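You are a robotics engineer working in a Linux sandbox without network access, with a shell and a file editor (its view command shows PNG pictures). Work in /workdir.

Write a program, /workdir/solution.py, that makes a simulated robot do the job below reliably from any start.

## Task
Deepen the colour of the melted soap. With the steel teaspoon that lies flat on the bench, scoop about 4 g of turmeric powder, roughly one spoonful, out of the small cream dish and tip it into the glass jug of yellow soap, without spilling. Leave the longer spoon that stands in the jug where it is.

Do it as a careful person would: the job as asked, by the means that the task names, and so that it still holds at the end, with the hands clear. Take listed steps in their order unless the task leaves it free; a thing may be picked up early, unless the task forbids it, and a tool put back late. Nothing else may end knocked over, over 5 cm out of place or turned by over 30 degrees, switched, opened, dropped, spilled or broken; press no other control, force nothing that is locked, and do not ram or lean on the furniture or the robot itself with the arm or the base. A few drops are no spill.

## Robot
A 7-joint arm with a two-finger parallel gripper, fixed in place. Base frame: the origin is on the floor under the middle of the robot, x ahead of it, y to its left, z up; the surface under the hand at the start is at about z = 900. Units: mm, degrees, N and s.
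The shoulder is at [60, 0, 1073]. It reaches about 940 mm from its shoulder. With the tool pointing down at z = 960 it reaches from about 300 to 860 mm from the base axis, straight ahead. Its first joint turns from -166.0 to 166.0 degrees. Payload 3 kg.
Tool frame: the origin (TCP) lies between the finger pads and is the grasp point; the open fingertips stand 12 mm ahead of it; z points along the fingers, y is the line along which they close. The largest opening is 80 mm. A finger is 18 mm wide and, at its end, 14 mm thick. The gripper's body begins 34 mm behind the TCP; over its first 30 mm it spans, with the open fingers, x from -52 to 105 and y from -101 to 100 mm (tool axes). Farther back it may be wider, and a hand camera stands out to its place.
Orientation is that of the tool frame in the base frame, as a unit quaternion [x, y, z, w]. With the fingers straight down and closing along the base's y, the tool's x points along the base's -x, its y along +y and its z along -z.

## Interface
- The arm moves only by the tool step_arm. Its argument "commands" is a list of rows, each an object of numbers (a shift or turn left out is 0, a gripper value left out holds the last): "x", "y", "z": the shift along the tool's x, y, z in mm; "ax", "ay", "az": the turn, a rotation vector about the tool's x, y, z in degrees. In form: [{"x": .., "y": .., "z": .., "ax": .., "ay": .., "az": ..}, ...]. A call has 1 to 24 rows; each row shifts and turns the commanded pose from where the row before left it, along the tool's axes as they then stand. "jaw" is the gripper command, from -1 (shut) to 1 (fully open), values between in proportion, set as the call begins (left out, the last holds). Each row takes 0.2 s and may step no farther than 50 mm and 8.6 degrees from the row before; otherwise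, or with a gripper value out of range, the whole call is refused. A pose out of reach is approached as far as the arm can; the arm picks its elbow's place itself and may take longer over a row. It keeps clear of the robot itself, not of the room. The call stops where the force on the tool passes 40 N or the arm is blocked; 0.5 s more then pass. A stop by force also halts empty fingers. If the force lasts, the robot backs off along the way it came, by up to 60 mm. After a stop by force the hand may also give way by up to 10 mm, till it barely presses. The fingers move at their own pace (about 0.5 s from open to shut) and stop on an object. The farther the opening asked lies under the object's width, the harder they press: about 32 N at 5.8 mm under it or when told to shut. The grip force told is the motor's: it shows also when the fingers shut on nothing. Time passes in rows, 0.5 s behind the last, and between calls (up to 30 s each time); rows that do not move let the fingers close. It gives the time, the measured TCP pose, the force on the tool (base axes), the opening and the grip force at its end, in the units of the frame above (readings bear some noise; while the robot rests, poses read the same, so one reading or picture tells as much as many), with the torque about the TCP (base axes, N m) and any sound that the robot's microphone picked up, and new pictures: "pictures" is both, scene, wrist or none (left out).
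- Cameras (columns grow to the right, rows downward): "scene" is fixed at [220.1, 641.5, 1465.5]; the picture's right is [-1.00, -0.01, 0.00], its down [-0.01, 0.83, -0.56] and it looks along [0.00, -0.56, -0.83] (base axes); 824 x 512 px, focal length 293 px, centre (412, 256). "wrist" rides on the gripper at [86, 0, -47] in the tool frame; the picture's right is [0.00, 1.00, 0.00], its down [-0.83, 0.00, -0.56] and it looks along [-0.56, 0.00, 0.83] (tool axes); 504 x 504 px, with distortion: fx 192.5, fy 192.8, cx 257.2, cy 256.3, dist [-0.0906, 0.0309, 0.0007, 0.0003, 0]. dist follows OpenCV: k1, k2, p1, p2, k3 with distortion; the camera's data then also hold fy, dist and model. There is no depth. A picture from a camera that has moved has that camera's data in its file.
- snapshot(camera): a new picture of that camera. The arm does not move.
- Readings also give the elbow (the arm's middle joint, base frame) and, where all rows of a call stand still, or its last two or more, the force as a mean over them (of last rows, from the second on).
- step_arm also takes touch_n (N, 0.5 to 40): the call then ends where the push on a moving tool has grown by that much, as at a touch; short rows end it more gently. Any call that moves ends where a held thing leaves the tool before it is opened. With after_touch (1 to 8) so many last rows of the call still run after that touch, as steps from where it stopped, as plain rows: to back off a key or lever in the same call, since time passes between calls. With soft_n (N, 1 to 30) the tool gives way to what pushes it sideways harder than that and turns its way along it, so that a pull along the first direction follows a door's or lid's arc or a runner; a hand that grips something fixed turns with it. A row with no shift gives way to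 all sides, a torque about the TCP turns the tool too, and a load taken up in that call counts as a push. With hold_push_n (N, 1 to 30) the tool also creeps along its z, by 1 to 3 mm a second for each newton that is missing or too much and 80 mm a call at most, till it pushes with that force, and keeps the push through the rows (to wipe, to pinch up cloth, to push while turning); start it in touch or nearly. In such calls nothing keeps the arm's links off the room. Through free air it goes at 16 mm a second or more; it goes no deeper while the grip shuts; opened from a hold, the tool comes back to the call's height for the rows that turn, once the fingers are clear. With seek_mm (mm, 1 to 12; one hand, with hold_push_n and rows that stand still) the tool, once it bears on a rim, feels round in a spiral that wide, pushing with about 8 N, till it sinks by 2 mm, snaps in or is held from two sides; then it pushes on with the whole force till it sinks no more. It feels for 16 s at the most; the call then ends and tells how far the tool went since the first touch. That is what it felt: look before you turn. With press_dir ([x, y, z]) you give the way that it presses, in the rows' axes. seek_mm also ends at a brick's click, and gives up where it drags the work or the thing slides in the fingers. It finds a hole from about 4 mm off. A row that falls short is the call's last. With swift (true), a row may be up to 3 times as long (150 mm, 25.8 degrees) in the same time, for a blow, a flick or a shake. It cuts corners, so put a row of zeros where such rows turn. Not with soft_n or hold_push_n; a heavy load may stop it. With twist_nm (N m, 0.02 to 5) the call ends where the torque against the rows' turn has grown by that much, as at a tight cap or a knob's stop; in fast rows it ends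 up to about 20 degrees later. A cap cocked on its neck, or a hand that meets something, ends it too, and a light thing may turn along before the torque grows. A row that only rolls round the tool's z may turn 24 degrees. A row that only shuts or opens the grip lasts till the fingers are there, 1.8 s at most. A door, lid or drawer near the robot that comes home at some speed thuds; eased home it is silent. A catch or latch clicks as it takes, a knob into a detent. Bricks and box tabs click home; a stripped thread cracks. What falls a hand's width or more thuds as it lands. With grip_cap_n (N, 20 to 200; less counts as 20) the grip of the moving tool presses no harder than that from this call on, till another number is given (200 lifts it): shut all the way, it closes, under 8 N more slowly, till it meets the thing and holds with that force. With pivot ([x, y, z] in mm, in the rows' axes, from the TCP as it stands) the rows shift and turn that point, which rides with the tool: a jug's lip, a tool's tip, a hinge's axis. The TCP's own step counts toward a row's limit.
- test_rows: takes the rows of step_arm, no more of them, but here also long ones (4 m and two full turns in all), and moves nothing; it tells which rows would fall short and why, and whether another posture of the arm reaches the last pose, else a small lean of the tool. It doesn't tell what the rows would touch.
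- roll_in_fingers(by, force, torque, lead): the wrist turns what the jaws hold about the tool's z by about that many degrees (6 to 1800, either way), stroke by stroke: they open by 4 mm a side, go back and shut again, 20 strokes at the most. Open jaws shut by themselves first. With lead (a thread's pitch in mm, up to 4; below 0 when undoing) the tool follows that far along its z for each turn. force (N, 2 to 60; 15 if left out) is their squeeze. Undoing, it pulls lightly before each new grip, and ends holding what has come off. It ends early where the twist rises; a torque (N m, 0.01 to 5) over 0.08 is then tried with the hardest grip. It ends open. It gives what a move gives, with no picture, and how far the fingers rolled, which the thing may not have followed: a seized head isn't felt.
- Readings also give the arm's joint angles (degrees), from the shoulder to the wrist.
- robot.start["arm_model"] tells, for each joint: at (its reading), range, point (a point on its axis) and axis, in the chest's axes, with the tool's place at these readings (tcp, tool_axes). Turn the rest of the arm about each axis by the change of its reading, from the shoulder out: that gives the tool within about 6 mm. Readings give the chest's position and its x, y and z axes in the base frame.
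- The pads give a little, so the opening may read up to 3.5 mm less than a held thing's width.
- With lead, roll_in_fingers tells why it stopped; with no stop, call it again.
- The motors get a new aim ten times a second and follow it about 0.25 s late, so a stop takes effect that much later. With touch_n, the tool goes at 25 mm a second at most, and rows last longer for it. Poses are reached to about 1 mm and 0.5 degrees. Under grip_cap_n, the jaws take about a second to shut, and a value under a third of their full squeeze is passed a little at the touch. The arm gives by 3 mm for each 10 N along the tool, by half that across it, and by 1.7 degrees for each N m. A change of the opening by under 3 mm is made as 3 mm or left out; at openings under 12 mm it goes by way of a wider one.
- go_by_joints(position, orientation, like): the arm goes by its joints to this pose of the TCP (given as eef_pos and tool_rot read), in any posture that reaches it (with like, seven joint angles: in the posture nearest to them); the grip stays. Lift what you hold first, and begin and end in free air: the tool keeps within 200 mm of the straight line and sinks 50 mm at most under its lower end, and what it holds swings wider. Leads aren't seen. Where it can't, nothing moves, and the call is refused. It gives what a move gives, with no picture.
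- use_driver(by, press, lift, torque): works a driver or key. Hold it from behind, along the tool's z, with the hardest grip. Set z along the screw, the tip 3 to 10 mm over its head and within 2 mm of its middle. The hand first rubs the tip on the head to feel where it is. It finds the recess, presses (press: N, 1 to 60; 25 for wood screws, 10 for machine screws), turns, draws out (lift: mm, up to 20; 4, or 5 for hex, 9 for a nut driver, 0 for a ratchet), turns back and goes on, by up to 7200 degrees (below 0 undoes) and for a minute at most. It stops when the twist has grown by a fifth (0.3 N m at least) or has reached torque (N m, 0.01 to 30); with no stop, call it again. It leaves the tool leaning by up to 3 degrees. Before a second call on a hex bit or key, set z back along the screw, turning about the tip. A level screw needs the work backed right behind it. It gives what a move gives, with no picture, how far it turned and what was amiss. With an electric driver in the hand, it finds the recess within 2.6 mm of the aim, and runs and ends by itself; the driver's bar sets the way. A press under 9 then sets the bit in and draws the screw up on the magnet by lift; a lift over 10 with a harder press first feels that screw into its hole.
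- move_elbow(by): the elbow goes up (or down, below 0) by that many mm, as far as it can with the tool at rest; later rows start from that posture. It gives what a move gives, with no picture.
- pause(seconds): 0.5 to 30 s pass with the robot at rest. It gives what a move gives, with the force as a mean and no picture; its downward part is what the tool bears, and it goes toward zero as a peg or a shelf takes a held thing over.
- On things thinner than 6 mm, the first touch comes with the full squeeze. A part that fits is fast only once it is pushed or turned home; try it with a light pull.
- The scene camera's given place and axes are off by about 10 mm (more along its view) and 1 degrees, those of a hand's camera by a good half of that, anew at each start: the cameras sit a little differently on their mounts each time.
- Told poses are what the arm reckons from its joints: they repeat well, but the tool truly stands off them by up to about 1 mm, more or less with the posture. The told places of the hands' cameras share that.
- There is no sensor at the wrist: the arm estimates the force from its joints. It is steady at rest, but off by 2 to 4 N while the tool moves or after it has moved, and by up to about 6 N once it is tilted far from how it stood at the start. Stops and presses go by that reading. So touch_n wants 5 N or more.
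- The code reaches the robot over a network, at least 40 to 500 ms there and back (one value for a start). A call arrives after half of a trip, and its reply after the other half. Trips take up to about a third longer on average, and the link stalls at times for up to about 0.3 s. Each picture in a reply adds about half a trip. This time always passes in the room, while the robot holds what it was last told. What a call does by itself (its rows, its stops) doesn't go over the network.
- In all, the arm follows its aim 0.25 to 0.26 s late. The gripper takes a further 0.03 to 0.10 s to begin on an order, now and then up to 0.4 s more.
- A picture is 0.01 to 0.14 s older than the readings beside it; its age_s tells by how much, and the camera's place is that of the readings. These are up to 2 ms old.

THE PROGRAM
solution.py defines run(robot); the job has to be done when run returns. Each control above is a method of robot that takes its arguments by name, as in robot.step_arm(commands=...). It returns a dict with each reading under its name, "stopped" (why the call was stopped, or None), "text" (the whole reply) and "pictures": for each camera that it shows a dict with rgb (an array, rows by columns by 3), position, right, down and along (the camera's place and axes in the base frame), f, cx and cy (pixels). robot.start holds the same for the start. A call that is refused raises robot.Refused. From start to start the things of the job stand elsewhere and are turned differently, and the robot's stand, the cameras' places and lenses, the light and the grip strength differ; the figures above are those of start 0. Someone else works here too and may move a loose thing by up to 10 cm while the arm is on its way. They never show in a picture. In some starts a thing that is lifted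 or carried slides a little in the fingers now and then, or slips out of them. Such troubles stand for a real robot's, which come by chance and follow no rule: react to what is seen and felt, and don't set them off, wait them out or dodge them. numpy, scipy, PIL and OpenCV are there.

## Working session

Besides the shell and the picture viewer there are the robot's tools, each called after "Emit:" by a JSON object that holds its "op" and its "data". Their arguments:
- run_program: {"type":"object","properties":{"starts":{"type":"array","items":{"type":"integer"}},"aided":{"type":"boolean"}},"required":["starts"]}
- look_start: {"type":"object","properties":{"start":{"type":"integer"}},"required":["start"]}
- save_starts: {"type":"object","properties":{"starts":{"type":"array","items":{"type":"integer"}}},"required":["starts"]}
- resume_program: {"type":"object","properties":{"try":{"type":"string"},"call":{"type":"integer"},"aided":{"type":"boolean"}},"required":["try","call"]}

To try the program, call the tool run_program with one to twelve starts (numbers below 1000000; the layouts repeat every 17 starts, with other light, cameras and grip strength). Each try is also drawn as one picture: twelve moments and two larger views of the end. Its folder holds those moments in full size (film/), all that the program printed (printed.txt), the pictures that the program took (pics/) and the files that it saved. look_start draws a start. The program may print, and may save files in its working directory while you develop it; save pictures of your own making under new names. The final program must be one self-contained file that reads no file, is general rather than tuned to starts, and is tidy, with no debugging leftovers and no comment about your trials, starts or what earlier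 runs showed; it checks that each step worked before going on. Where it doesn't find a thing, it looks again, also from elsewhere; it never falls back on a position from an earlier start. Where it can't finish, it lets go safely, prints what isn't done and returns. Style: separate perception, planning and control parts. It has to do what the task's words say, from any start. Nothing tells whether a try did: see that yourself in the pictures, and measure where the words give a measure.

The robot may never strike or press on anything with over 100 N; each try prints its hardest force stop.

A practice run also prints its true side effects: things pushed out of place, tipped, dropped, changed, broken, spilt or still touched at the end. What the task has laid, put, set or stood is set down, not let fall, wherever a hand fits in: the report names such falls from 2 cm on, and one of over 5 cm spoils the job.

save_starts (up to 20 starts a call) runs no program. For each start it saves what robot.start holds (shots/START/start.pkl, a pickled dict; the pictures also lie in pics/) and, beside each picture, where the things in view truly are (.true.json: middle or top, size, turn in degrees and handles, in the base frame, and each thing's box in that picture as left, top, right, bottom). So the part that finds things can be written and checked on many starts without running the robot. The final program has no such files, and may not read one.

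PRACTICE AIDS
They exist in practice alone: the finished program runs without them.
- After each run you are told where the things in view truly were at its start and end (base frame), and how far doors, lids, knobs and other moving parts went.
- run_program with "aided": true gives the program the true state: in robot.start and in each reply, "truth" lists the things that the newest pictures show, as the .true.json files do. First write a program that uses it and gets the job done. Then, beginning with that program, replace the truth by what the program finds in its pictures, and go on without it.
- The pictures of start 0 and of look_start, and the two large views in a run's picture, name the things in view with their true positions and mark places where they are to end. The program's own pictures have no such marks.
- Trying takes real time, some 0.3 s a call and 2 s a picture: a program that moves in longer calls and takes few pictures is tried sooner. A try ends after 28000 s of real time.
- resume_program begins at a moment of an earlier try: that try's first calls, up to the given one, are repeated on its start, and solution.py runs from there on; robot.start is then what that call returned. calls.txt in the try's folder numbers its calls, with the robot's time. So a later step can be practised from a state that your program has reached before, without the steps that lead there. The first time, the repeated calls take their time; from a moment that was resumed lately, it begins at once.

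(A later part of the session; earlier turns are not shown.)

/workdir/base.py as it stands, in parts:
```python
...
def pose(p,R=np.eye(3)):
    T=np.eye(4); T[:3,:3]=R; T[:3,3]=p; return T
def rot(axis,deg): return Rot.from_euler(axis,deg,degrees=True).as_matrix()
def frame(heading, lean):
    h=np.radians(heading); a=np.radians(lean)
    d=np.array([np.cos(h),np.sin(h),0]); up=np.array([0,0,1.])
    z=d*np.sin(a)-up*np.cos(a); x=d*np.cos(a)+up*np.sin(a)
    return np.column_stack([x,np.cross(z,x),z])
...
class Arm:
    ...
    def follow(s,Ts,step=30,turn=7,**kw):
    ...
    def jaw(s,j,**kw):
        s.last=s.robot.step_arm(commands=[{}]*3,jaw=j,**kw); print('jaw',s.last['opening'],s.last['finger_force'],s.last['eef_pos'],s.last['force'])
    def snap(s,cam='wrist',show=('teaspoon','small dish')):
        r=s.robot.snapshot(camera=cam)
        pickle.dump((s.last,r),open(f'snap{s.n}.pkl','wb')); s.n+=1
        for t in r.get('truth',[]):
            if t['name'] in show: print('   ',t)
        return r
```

Emit:
{"op": "run_program", "data": {"starts": [0,10], "aided": true}}

```text
start 0: the program ran to its end; ended at 87 s after 62 calls; force stops 1, the hardest at 40 N; side effects: none; picture: runs/004_start0/film.png
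truly, at the start (base frame, mm): teaspoon middle [92.0, 574.0, 907.0], turned -75.0 degrees; small dish middle [373.0, 630.0, 916.0], turned 153.0 degrees; glass measuring jug middle [558.0, 390.0, 954.0], turned 151.0 degrees; stirring spoon middle [567.0, 425.0, 965.0], turned -147.0 degrees; kitchen scale tare button middle [208.0, 604.0, 919.0], slid to -0.0 (shut 0.0, open 2.0); lemongrass oil bottle middle [645.0, 450.0, 939.0], turned -35.0 degrees
truly, at the end (base frame, mm): teaspoon middle [23.0, 635.0, 907.0], turned -73.0 degrees; small dish middle [373.0, 630.0, 916.0], turned 153.0 degrees; glass measuring jug middle [558.0, 390.0, 954.0], turned 151.0 degrees; kitchen scale tare button middle [208.0, 604.0, 919.0], slid to -0.0 (shut 0.0, open 2.0); kitchen scale middle [230.0, 704.0, 909.0], turned -45.0 degrees
truly, parts that move: kitchen scale tare button slides from 0 (shut) to 2 (open) mm: -0 at the start, -0 to -0 on the way, -0 at the end; microwave door turns from 0 (shut) to 100 (open) degrees: 0 at the start, 0 to 0 on the way, 0 at the end
0, 915.0], 'handles': [[17.0, 653.0, 907.0]]}
===== 20 -20
goto [ 16.55 656.09 935.05] err [0.45 0.31 0.25] [-0.05  0.09  0.06] None [84.1, 40.7, 15.1, 77.5, -13.1, 83.2, -5.7] 63.8 [2.1, 0.9, -1.8] 28.1 0.0
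goto [ 16.55 656.09 915.05] err [ 0.25 -0.09  0.45] [-0.12  0.    0.04] None [84.1, 42.0, 15.0, 78.4, -13.5, 81.1, -5.4] 65.5 [1.2, -1.3, 0.9] 28.1 0.1
jaw 6.3 32.2 [16.8, 656.0, 915.5] [1.1, -0.9, -0.6]
goto [ 16.55 656.09 933.05] err [-0.05 -0.19  0.75] [-0.12  0.    0.04] None [83.9, 40.7, 15.3, 77.8, -13.3, 82.9, -5.6] 68.7 [2.1, 0.7, -0.5] 6.3 31.8
    {'name': 'teaspoon', 'centre': [23.0, 635.0, 925.0], 'size': [140.0, 29.0, 14.0], 'yaw': -73.0, 'tilt': 5, 'foot_top_z': [917.0, 934.0], 'handles': [[17.0, 653.0, 925.0]]}
goto [ 16.55 656.09 915.05] err [-0.15 -0.19  0.75] [-0.13 -0.01  0.14] None [83.9, 41.9, 15.2, 78.5, -13.6, 81.0, -5.3] 70.9 [2.1, -0.1, -1.8] 6.3 31.6
jaw 28.4 0.2 [16.5, 655.8, 915.5] [1.4, -0.4, -1.0]
goto [ 16.55 656.09 945.05] err [-0.05  0.41  0.55] [-0.12  0.    0.04] None [83.8, 40.1, 15.6, 77.0, -13.2, 84.2, -5.7] 73.7 [2.8, -1.5, -1.6] 28.4 0.1
    {'name': 'teaspoon', 'centre': [23.0, 635.0, 907.0], 'size': [140.0, 29.0, 14.0], 'yaw': -73.0, 'tilt': 5, 'foot_top_z': [899.0, 915.0], 'handles': [[17.0, 653.0, 907.0]]}
===== 10 -30
goto [ 13.92 664.69 934.08] err [ 0.08 -0.09  1.22] [ 0.06 -0.06  0.1 ] None [81.2, 35.2, 16.7, 87.9, -12.4, 68.5, -5.5] 75.7 [1.5, -0.8, -1.2] 28.4 0.0
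goto [ 13.92 664.69 914.08] err [0.08 0.31 0.62] [-0.03  0.01  0.09] None [81.2, 36.8, 16.6, 88.5, -12.9, 66.3, -5.2] 77.4 [1.5, -1.9, 0.6] 28.4 0.0
jaw 6.9 31.9 [14.0, 664.9, 914.7] [1.4, -2.2, 0.4]
goto [ 13.92 664.69 932.08] err [0.08 0.41 0.12] [-0.02  0.    0.03] None [81.0, 35.6, 16.9, 87.8, -12.6, 68.2, -5.5] 80.7 [1.3, -0.9, -1.0] 6.9 31.7
    {'name': 'teaspoon', 'centre': [23.0, 635.0, 925.0], 'size': [140.0, 29.0, 14.0], 'yaw': -73.0, 'tilt': 5, 'foot_top_z': [917.0, 933.0], 'handles': [[17.0, 654.0, 925.0]]}
goto [ 13.92 664.69 914.08] err [-0.02  0.61  0.92] [-0.   -0.15  0.1 ] None [81.1, 36.8, 16.8, 88.4, -13.0, 66.4, -5.1] 82.8 [1.2, -0.4, -2.7] 6.9 32.3
jaw 27.7 0.0 [14.0, 665.3, 914.6] [1.8, -0.1, -0.9]
goto [ 13.92 664.69 944.08] err [-0.02  0.01  0.62] [ 0.   -0.16  0.03] None [80.7, 34.6, 17.4, 87.5, -12.5, 69.4, -5.6] 85.9 [0.7, -0.1, -1.6] 27.7 0.0
    {'name': 'teaspoon', 'centre': [23.0, 635.0, 907.0], 'size': [140.0, 29.0, 14.0], 'yaw': -73.0, 'tilt': 5, 'foot_top_z': [899.0, 915.0], 'handles': [[17.0, 654.0, 907.0]]}

start 10: the program ran to its end; ended at 66 s after 63 calls; force stops 0; side effects: none; picture: runs/004_start10/film.png
truly, at the start (base frame, mm): teaspoon middle [-10.0, 581.0, 907.0], turned -40.0 degrees; small dish middle [234.0, 535.0, 916.0], turned -156.0 degrees; glass measuring jug middle [487.0, 461.0, 954.0], turned 152.0 degrees; kitchen scale tare button middle [137.0, 675.0, 919.0], slid to -0.0 (shut 0.0, open 2.0)
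truly, at the end (base frame, mm): teaspoon middle [-13.0, 585.0, 907.0], turned -40.0 degrees; small dish middle [234.0, 535.0, 916.0], turned -156.0 degrees; glass measuring jug middle [487.0, 461.0, 954.0], turned 152.0 degrees; kitchen scale tare button middle [137.0, 675.0, 919.0], slid to -0.0 (shut 0.0, open 2.0); kitchen scale middle [159.0, 774.0, 909.0], turned -45.0 degrees
truly, parts that move: kitchen scale tare button slides from 0 (shut) to 2 (open) mm: -0 at the start, -0 to -0 on the way, -0 at the end; microwave start button slides from 0 (shut) to 2 (open) mm: -0 at the start, -0 to -0 on the way, -0 at the end
 0, 'foot_top_z': [900.0, 914.0], 'handles': [[-26.0, 597.0, 907.0]]}
===== 20 -20
goto [-27.64 598.47 935.05] err [ 0.14 -0.27  0.05] [-0.   -0.21  0.14] None [86.3, 28.4, 17.9, 98.8, -20.8, 72.0, -25.9] 50.3 [-1.3, -1.0, -0.9] 27.9 0.0
goto [-27.64 598.47 915.05] err [0.14 0.33 0.25] [-0.   -0.21  0.14] None [86.3, 30.0, 17.8, 99.4, -21.6, 69.9, -25.1] 51.7 [-1.3, -2.9, 0.7] 27.9 0.1
jaw 6.3 35.3 [-27.5, 598.8, 915.4] [-1.3, -3.0, 0.7]
goto [-27.64 598.47 933.05] err [ 0.44 -0.07  0.15] [-0.04 -0.33  0.09] stopped in row 3: the held thing left the tool; the commanded pose is now the measured one [86.0, 28.5, 18.2, 98.9, -21.0, 71.7, -25.7] 54.5 [-2.3, -0.3, -2.1] 0.0 27.7
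    {'name': 'teaspoon', 'centre': [-13.0, 585.0, 907.0], 'size': [140.0, 29.0, 14.0], 'yaw': -40.0, 'tilt': 5, 'foot_top_z': [899.0, 915.0], 'handles': [[-27.0, 598.0, 907.0]]}
jaw 27.9 0.1 [-27.2, 598.4, 933.1] [-2.4, -0.3, -2.2]
goto [-27.64 598.47 945.05] err [ 0.34 -0.37 -0.55] [-0.   -0.21  0.14] None [85.8, 27.6, 18.4, 98.6, -20.7, 72.9, -26.1] 57.0 [-0.6, -0.3, -2.6] 27.9 0.0
    {'name': 'teaspoon', 'centre': [-13.0, 585.0, 907.0], 'size': [140.0, 29.0, 14.0], 'yaw': -40.0, 'tilt': 5, 'foot_top_z': [899.0, 915.0], 'handles': [[-27.0, 598.0, 907.0]]}
===== 10 -30
goto [-36.78 604.95 934.08] err [-0.22  0.55  0.82] [0.1  0.34 0.04] None [82.6, 25.5, 20.3, 104.5, -17.2, 60.8, -28.7] 58.2 [-0.9, -1.1, -0.5] 27.9 0.0
goto [-36.78 604.95 914.08] err [-0.12  0.05  0.22] [-0.01  0.38  0.03] None [82.7, 27.1, 20.0, 105.2, -18.1, 58.6, -27.9] 59.6 [-2.4, -1.4, -1.0] 27.9 0.1
jaw 6.9 35.6 [-36.8, 605.0, 914.4] [-2.5, -1.6, -0.7]
goto [-36.78 604.95 932.08] err [-0.52  0.25 -0.18] [-0.01  0.38  0.03] None [82.3, 25.7, 20.5, 104.7, -17.4, 60.5, -28.5] 62.2 [-2.1, -1.5, -1.1] 6.9 35.5
    {'name': 'teaspoon', 'centre': [-13.0, 585.0, 924.0], 'size': [140.0, 29.0, 14.0], 'yaw': -40.0, 'tilt': 4, 'foot_top_z': [916.0, 933.0], 'handles': [[-28.0, 598.0, 924.0]]}
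goto [-36.78 604.95 914.08] err [-0.22  0.05  0.22] [-0.01  0.38  0.03] None [82.5, 27.2, 20.2, 105.1, -18.3, 58.7, -27.9] 63.6 [-1.1, -0.6, 1.0] 6.9 34.9
jaw 27.9 0.0 [-36.9, 605.0, 914.3] [-1.1, -0.4, 1.2]
goto [-36.78 604.95 944.08] err [-0.32  0.05  0.12] [-0.01  0.38  0.03] None [81.9, 24.7, 21.1, 104.3, -17.1, 61.8, -28.8] 65.9 [-1.3, -1.4, -0.5] 27.9 0.0
    {'name': 'teaspoon', 'centre': [-13.0, 585.0, 907.0], 'size': [140.0, 29.0, 14.0], 'yaw': -40.0, 'tilt': 5, 'foot_top_z': [899.0, 915.0], 'handles': [[-28.0, 598.0, 907.0]]}
```

View /workdir/v/b.png

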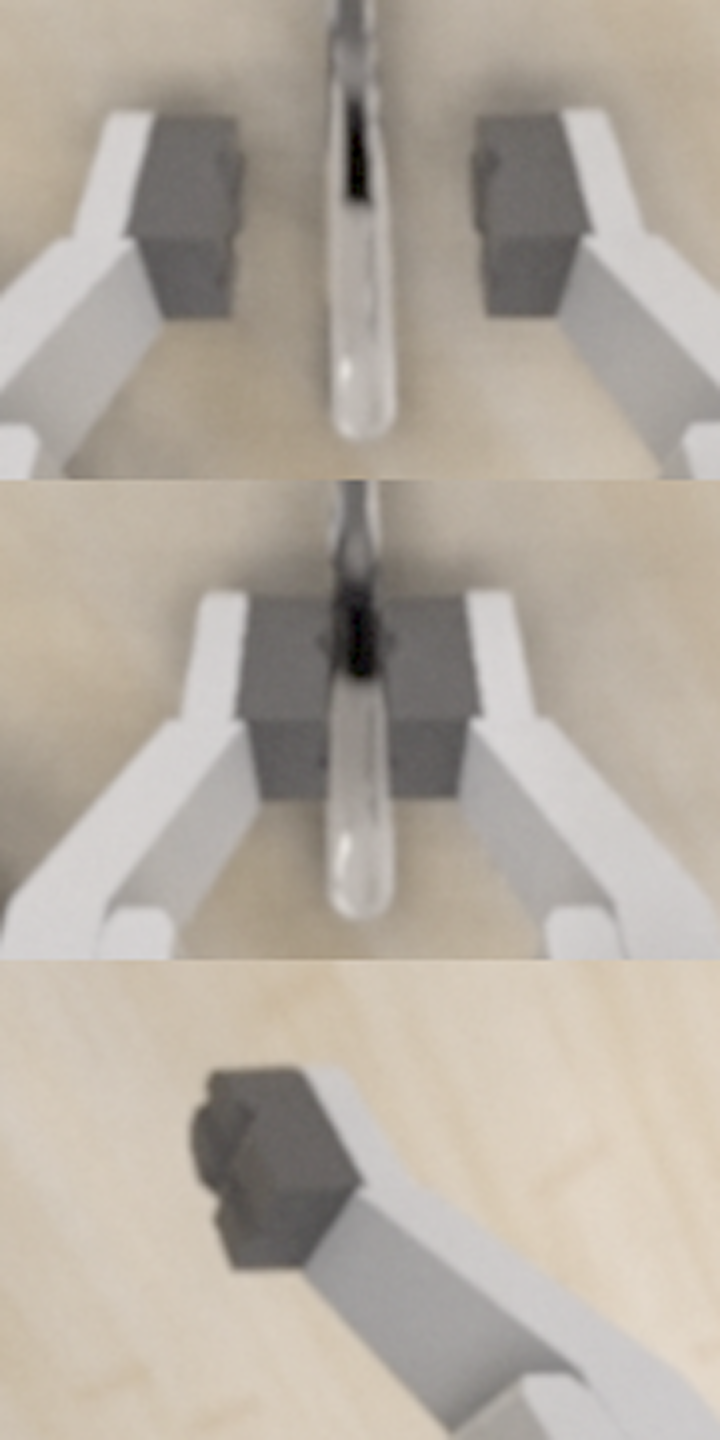

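```bash
cd /workdir; cat > pp.py <<'E'
import sys,re
for l in open(sys.argv[1]):
    l=l.rstrip()
    l=re.sub(r"'size': \[[^\]]*\], ","",l); l=re.sub(r", 'handles'.*","",l); l=l.replace("'","")
    if l.startswith('goto'):
        if len(sys.argv)>2 or 'None' not in l: print(l[:260])
    else: print(l[:260])
E
for s in 0 10; do echo START $s; python3 pp.py runs/004_start$s/printed.txt; done
```

```text
START 0
===== 0 -10
jaw 0.0 23.1 [89.5, 583.4, 913.3] [0.8, -1.0, 2.3]
    {name: teaspoon, centre: [22.0, 631.0, 907.0], yaw: -74.0, tilt: 18, foot_top_z: [896.0, 919.0]
jaw 28.1 0.2 [89.4, 582.9, 930.3] [0.9, -1.2, -2.3]
    {name: teaspoon, centre: [22.0, 631.0, 907.0], yaw: -74.0, tilt: 18, foot_top_z: [896.0, 919.0]
===== 10 -10
jaw 5.6 31.7 [19.8, 641.7, 914.6] [2.7, -0.7, 1.5]
    {name: teaspoon, centre: [23.0, 631.0, 924.0], yaw: -73.0, tilt: 11, foot_top_z: [914.0, 934.0]
jaw 28.4 0.1 [18.8, 641.2, 914.3] [1.0, -2.1, 0.8]
    {name: teaspoon, centre: [24.0, 631.0, 907.0], yaw: -73.0, tilt: 0, foot_top_z: [900.0, 914.0]
===== 0 -20
goto [ 18.15 650.13 912.7 ] err [ 0.45 -0.73  0.7 ] [ 0.11  0.34 -0.09] stopped in row 4: the force on the tool passed its limit at 40 N (the readings are from after the stop); the commanded pose is now the measured one [79.9, 28.9, 15.3, 103.3, -9.9, 49.3, -7
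jaw 6.6 32.4 [18.8, 649.5, 913.4] [0.3, 0.0, -0.1]
    {name: teaspoon, centre: [24.0, 633.0, 924.0], yaw: -73.0, tilt: 0, foot_top_z: [917.0, 931.0]
jaw 28.1 0.1 [19.5, 650.9, 913.1] [3.4, 0.2, 1.7]
    {name: teaspoon, centre: [24.0, 633.0, 907.0], yaw: -73.0, tilt: 0, foot_top_z: [900.0, 914.0]
===== 10 -20
jaw 6.3 32.4 [18.2, 653.5, 914.7] [2.9, -0.9, 1.9]
goto [ 17.85 653.12 932.08] err [-0.25  0.68  0.02] [-0.22 -0.27  0.01] stopped in row 3: the held thing left the tool; the commanded pose is now the measured one [81.4, 33.1, 15.6, 91.6, -11.2, 66.3, -6.4] 46.1 [1.2, -0.5, -0.6] 0.0 22.5
    {name: teaspoon, centre: [23.0, 635.0, 907.0], yaw: -73.0, tilt: 5, foot_top_z: [899.0, 915.0]
jaw 28.1 0.0 [17.7, 653.8, 932.0] [1.3, -0.4, -0.6]
    {name: teaspoon, centre: [23.0, 635.0, 907.0], yaw: -73.0, tilt: 5, foot_top_z: [899.0, 915.0]
===== 20 -10
jaw 5.9 32.4 [18.9, 646.4, 915.6] [2.1, -0.8, -3.0]
    {name: teaspoon, centre: [23.0, 635.0, 925.0], yaw: -73.0, tilt: 5, foot_top_z: [916.0, 933.0]
jaw 28.1 0.2 [19.2, 646.6, 915.5] [1.8, 0.4, -1.7]
    {name: teaspoon, centre: [23.0, 635.0, 907.0], yaw: -73.0, tilt: 5, foot_top_z: [899.0, 915.0]
===== 20 -20
jaw 6.3 32.2 [16.8, 656.0, 915.5] [1.1, -0.9, -0.6]
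    {name: teaspoon, centre: [23.0, 635.0, 925.0], yaw: -73.0, tilt: 5, foot_top_z: [917.0, 934.0]
jaw 28.4 0.2 [16.5, 655.8, 915.5] [1.4, -0.4, -1.0]
    {name: teaspoon, centre: [23.0, 635.0, 907.0], yaw: -73.0, tilt: 5, foot_top_z: [899.0, 915.0]
===== 10 -30
jaw 6.9 31.9 [14.0, 664.9, 914.7] [1.4, -2.2, 0.4]
    {name: teaspoon, centre: [23.0, 635.0, 925.0], yaw: -73.0, tilt: 5, foot_top_z: [917.0, 933.0]
jaw 27.7 0.0 [14.0, 665.3, 914.6] [1.8, -0.1, -0.9]
    {name: teaspoon, centre: [23.0, 635.0, 907.0], yaw: -73.0, tilt: 5, foot_top_z: [899.0, 915.0]
START 10
===== 0 -10
jaw 5.7 34.9 [-17.3, 587.4, 912.4] [-1.6, -0.9, 2.7]
    {name: teaspoon, centre: [-10.0, 581.0, 925.0], yaw: -40.0, tilt: 0, foot_top_z: [918.0, 932.0]
jaw 27.6 0.1 [-17.6, 587.3, 912.5] [0.5, -1.8, 0.6]
    {name: teaspoon, centre: [-10.0, 581.0, 907.0], yaw: -40.0, tilt: 0, foot_top_z: [900.0, 914.0]
===== 10 -10
jaw 5.7 34.8 [-17.7, 588.3, 914.5] [-1.5, -1.5, -0.2]
    {name: teaspoon, centre: [-10.0, 581.0, 925.0], yaw: -41.0, tilt: 1, foot_top_z: [918.0, 933.0]
jaw 27.9 0.1 [-17.8, 587.6, 913.9] [-1.5, -3.6, -0.1]
    {name: teaspoon, centre: [-10.0, 581.0, 907.0], yaw: -41.0, tilt: 5, foot_top_z: [899.0, 915.0]
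===== 0 -20
jaw 6.3 35.2 [-24.4, 594.2, 912.7] [-1.5, -0.4, 1.2]
    {name: teaspoon, centre: [-11.0, 582.0, 925.0], yaw: -41.0, tilt: 4, foot_top_z: [917.0, 933.0]
jaw 28.5 0.0 [-24.6, 594.4, 912.5] [-0.9, -1.7, -1.0]
    {name: teaspoon, centre: [-10.0, 582.0, 907.0], yaw: -41.0, tilt: 5, foot_top_z: [899.0, 915.0]
===== 10 -20
jaw 6.3 35.0 [-25.5, 596.2, 914.3] [0.3, -1.3, 1.8]
    {name: teaspoon, centre: [-10.0, 582.0, 925.0], yaw: -41.0, tilt: 4, foot_top_z: [917.0, 933.0]
jaw 28.2 0.0 [-25.4, 596.2, 914.1] [-1.5, -2.4, -0.8]
    {name: teaspoon, centre: [-10.0, 582.0, 907.0], yaw: -41.0, tilt: 5, foot_top_z: [899.0, 915.0]
===== 20 -10
jaw 6.0 34.8 [-18.7, 590.2, 914.8] [-2.3, -2.3, 1.1]
    {name: teaspoon, centre: [-11.0, 584.0, 907.0], yaw: -41.0, tilt: 0, foot_top_z: [900.0, 914.0]
goto [-19.1  589.91 915.05] err [ 0.2  -0.21 16.15] [-0.   -0.21  0.14] stopped in row 1: the held thing left the tool; the commanded pose is now the measured one [85.6, 26.9, 17.6, 101.7, -20.7, 70.3, -26.3] 47.0 [-1.5, -1.8, -0.7] 0.0 25.8
jaw 27.9 0.1 [-18.9, 589.7, 931.2] [-1.4, -1.9, -0.6]
    {name: teaspoon, centre: [-11.0, 584.0, 907.0], yaw: -41.0, tilt: 0, foot_top_z: [900.0, 914.0]
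===== 20 -20
jaw 6.3 35.3 [-27.5, 598.8, 915.4] [-1.3, -3.0, 0.7]
goto [-27.64 598.47 933.05] err [ 0.44 -0.07  0.15] [-0.04 -0.33  0.09] stopped in row 3: the held thing left the tool; the commanded pose is now the measured one [86.0, 28.5, 18.2, 98.9, -21.0, 71.7, -25.7] 54.5 [-2.3, -0.3, -2.1] 0.0 27.7
    {name: teaspoon, centre: [-13.0, 585.0, 907.0], yaw: -40.0, tilt: 5, foot_top_z: [899.0, 915.0]
jaw 27.9 0.1 [-27.2, 598.4, 933.1] [-2.4, -0.3, -2.2]
    {name: teaspoon, centre: [-13.0, 585.0, 907.0], yaw: -40.0, tilt: 5, foot_top_z: [899.0, 915.0]
===== 10 -30
jaw 6.9 35.6 [-36.8, 605.0, 914.4] [-2.5, -1.6, -0.7]
    {name: teaspoon, centre: [-13.0, 585.0, 924.0], yaw: -40.0, tilt: 4, foot_top_z: [916.0, 933.0]
jaw 27.9 0.0 [-36.9, 605.0, 914.3] [-1.1, -0.4, 1.2]
    {name: teaspoon, centre: [-13.0, 585.0, 907.0], yaw: -40.0, tilt: 5, foot_top_z: [899.0, 915.0]
```

```bash
cd /workdir; cat base.py > solution.py; cat >> solution.py <<'E'
def run(robot):
    A=Arm(robot)
    T={t['name']:t for t in robot.start['truth']}
    sp=T['teaspoon']
    up=lambda z: pose([0,0,z])
    def get():
        r=A.snap(show=('teaspoon',))
        return [t for t in r['truth'] if t['name']=='teaspoon'][0]
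    c=np.array(sp['centre']); c[2]=900
    A.follow(up(200)@pose(c,rot('z',sp['yaw']))@pose([0,0,0],frame(0,0)),jaw=-0.3)
    sp=get()
    for LEAN,X in [(20,-15),(0,-15),(10,-15),(10,-28),(20,-15),(0,-15),(10,-15),(10,-28)]:
        print('=====',LEAN,X)
        c=np.array(sp['centre']); c[2]=900
        S0=pose(c,rot('z',sp['yaw']))
        a=np.radians(LEAN)
        G=pose([X-6*np.sin(a),0,12*np.cos(a)+9*np.sin(a)+1.2],frame(0,LEAN))
        A.follow(up(15)@S0@G)
        A.follow(S0@G,step=4)
        A.jaw(-1)
        A.follow([up(35)@S0@G]*8,step=6); 
        if A.last['opening']>1:
            get()
            A.follow(up(0)@S0@G,step=6)
        else: print('LOST')
        A.jaw(-.3)
        A.follow(up(30)@S0@G)
        sp=get()
E
```

```text
(no output)
```

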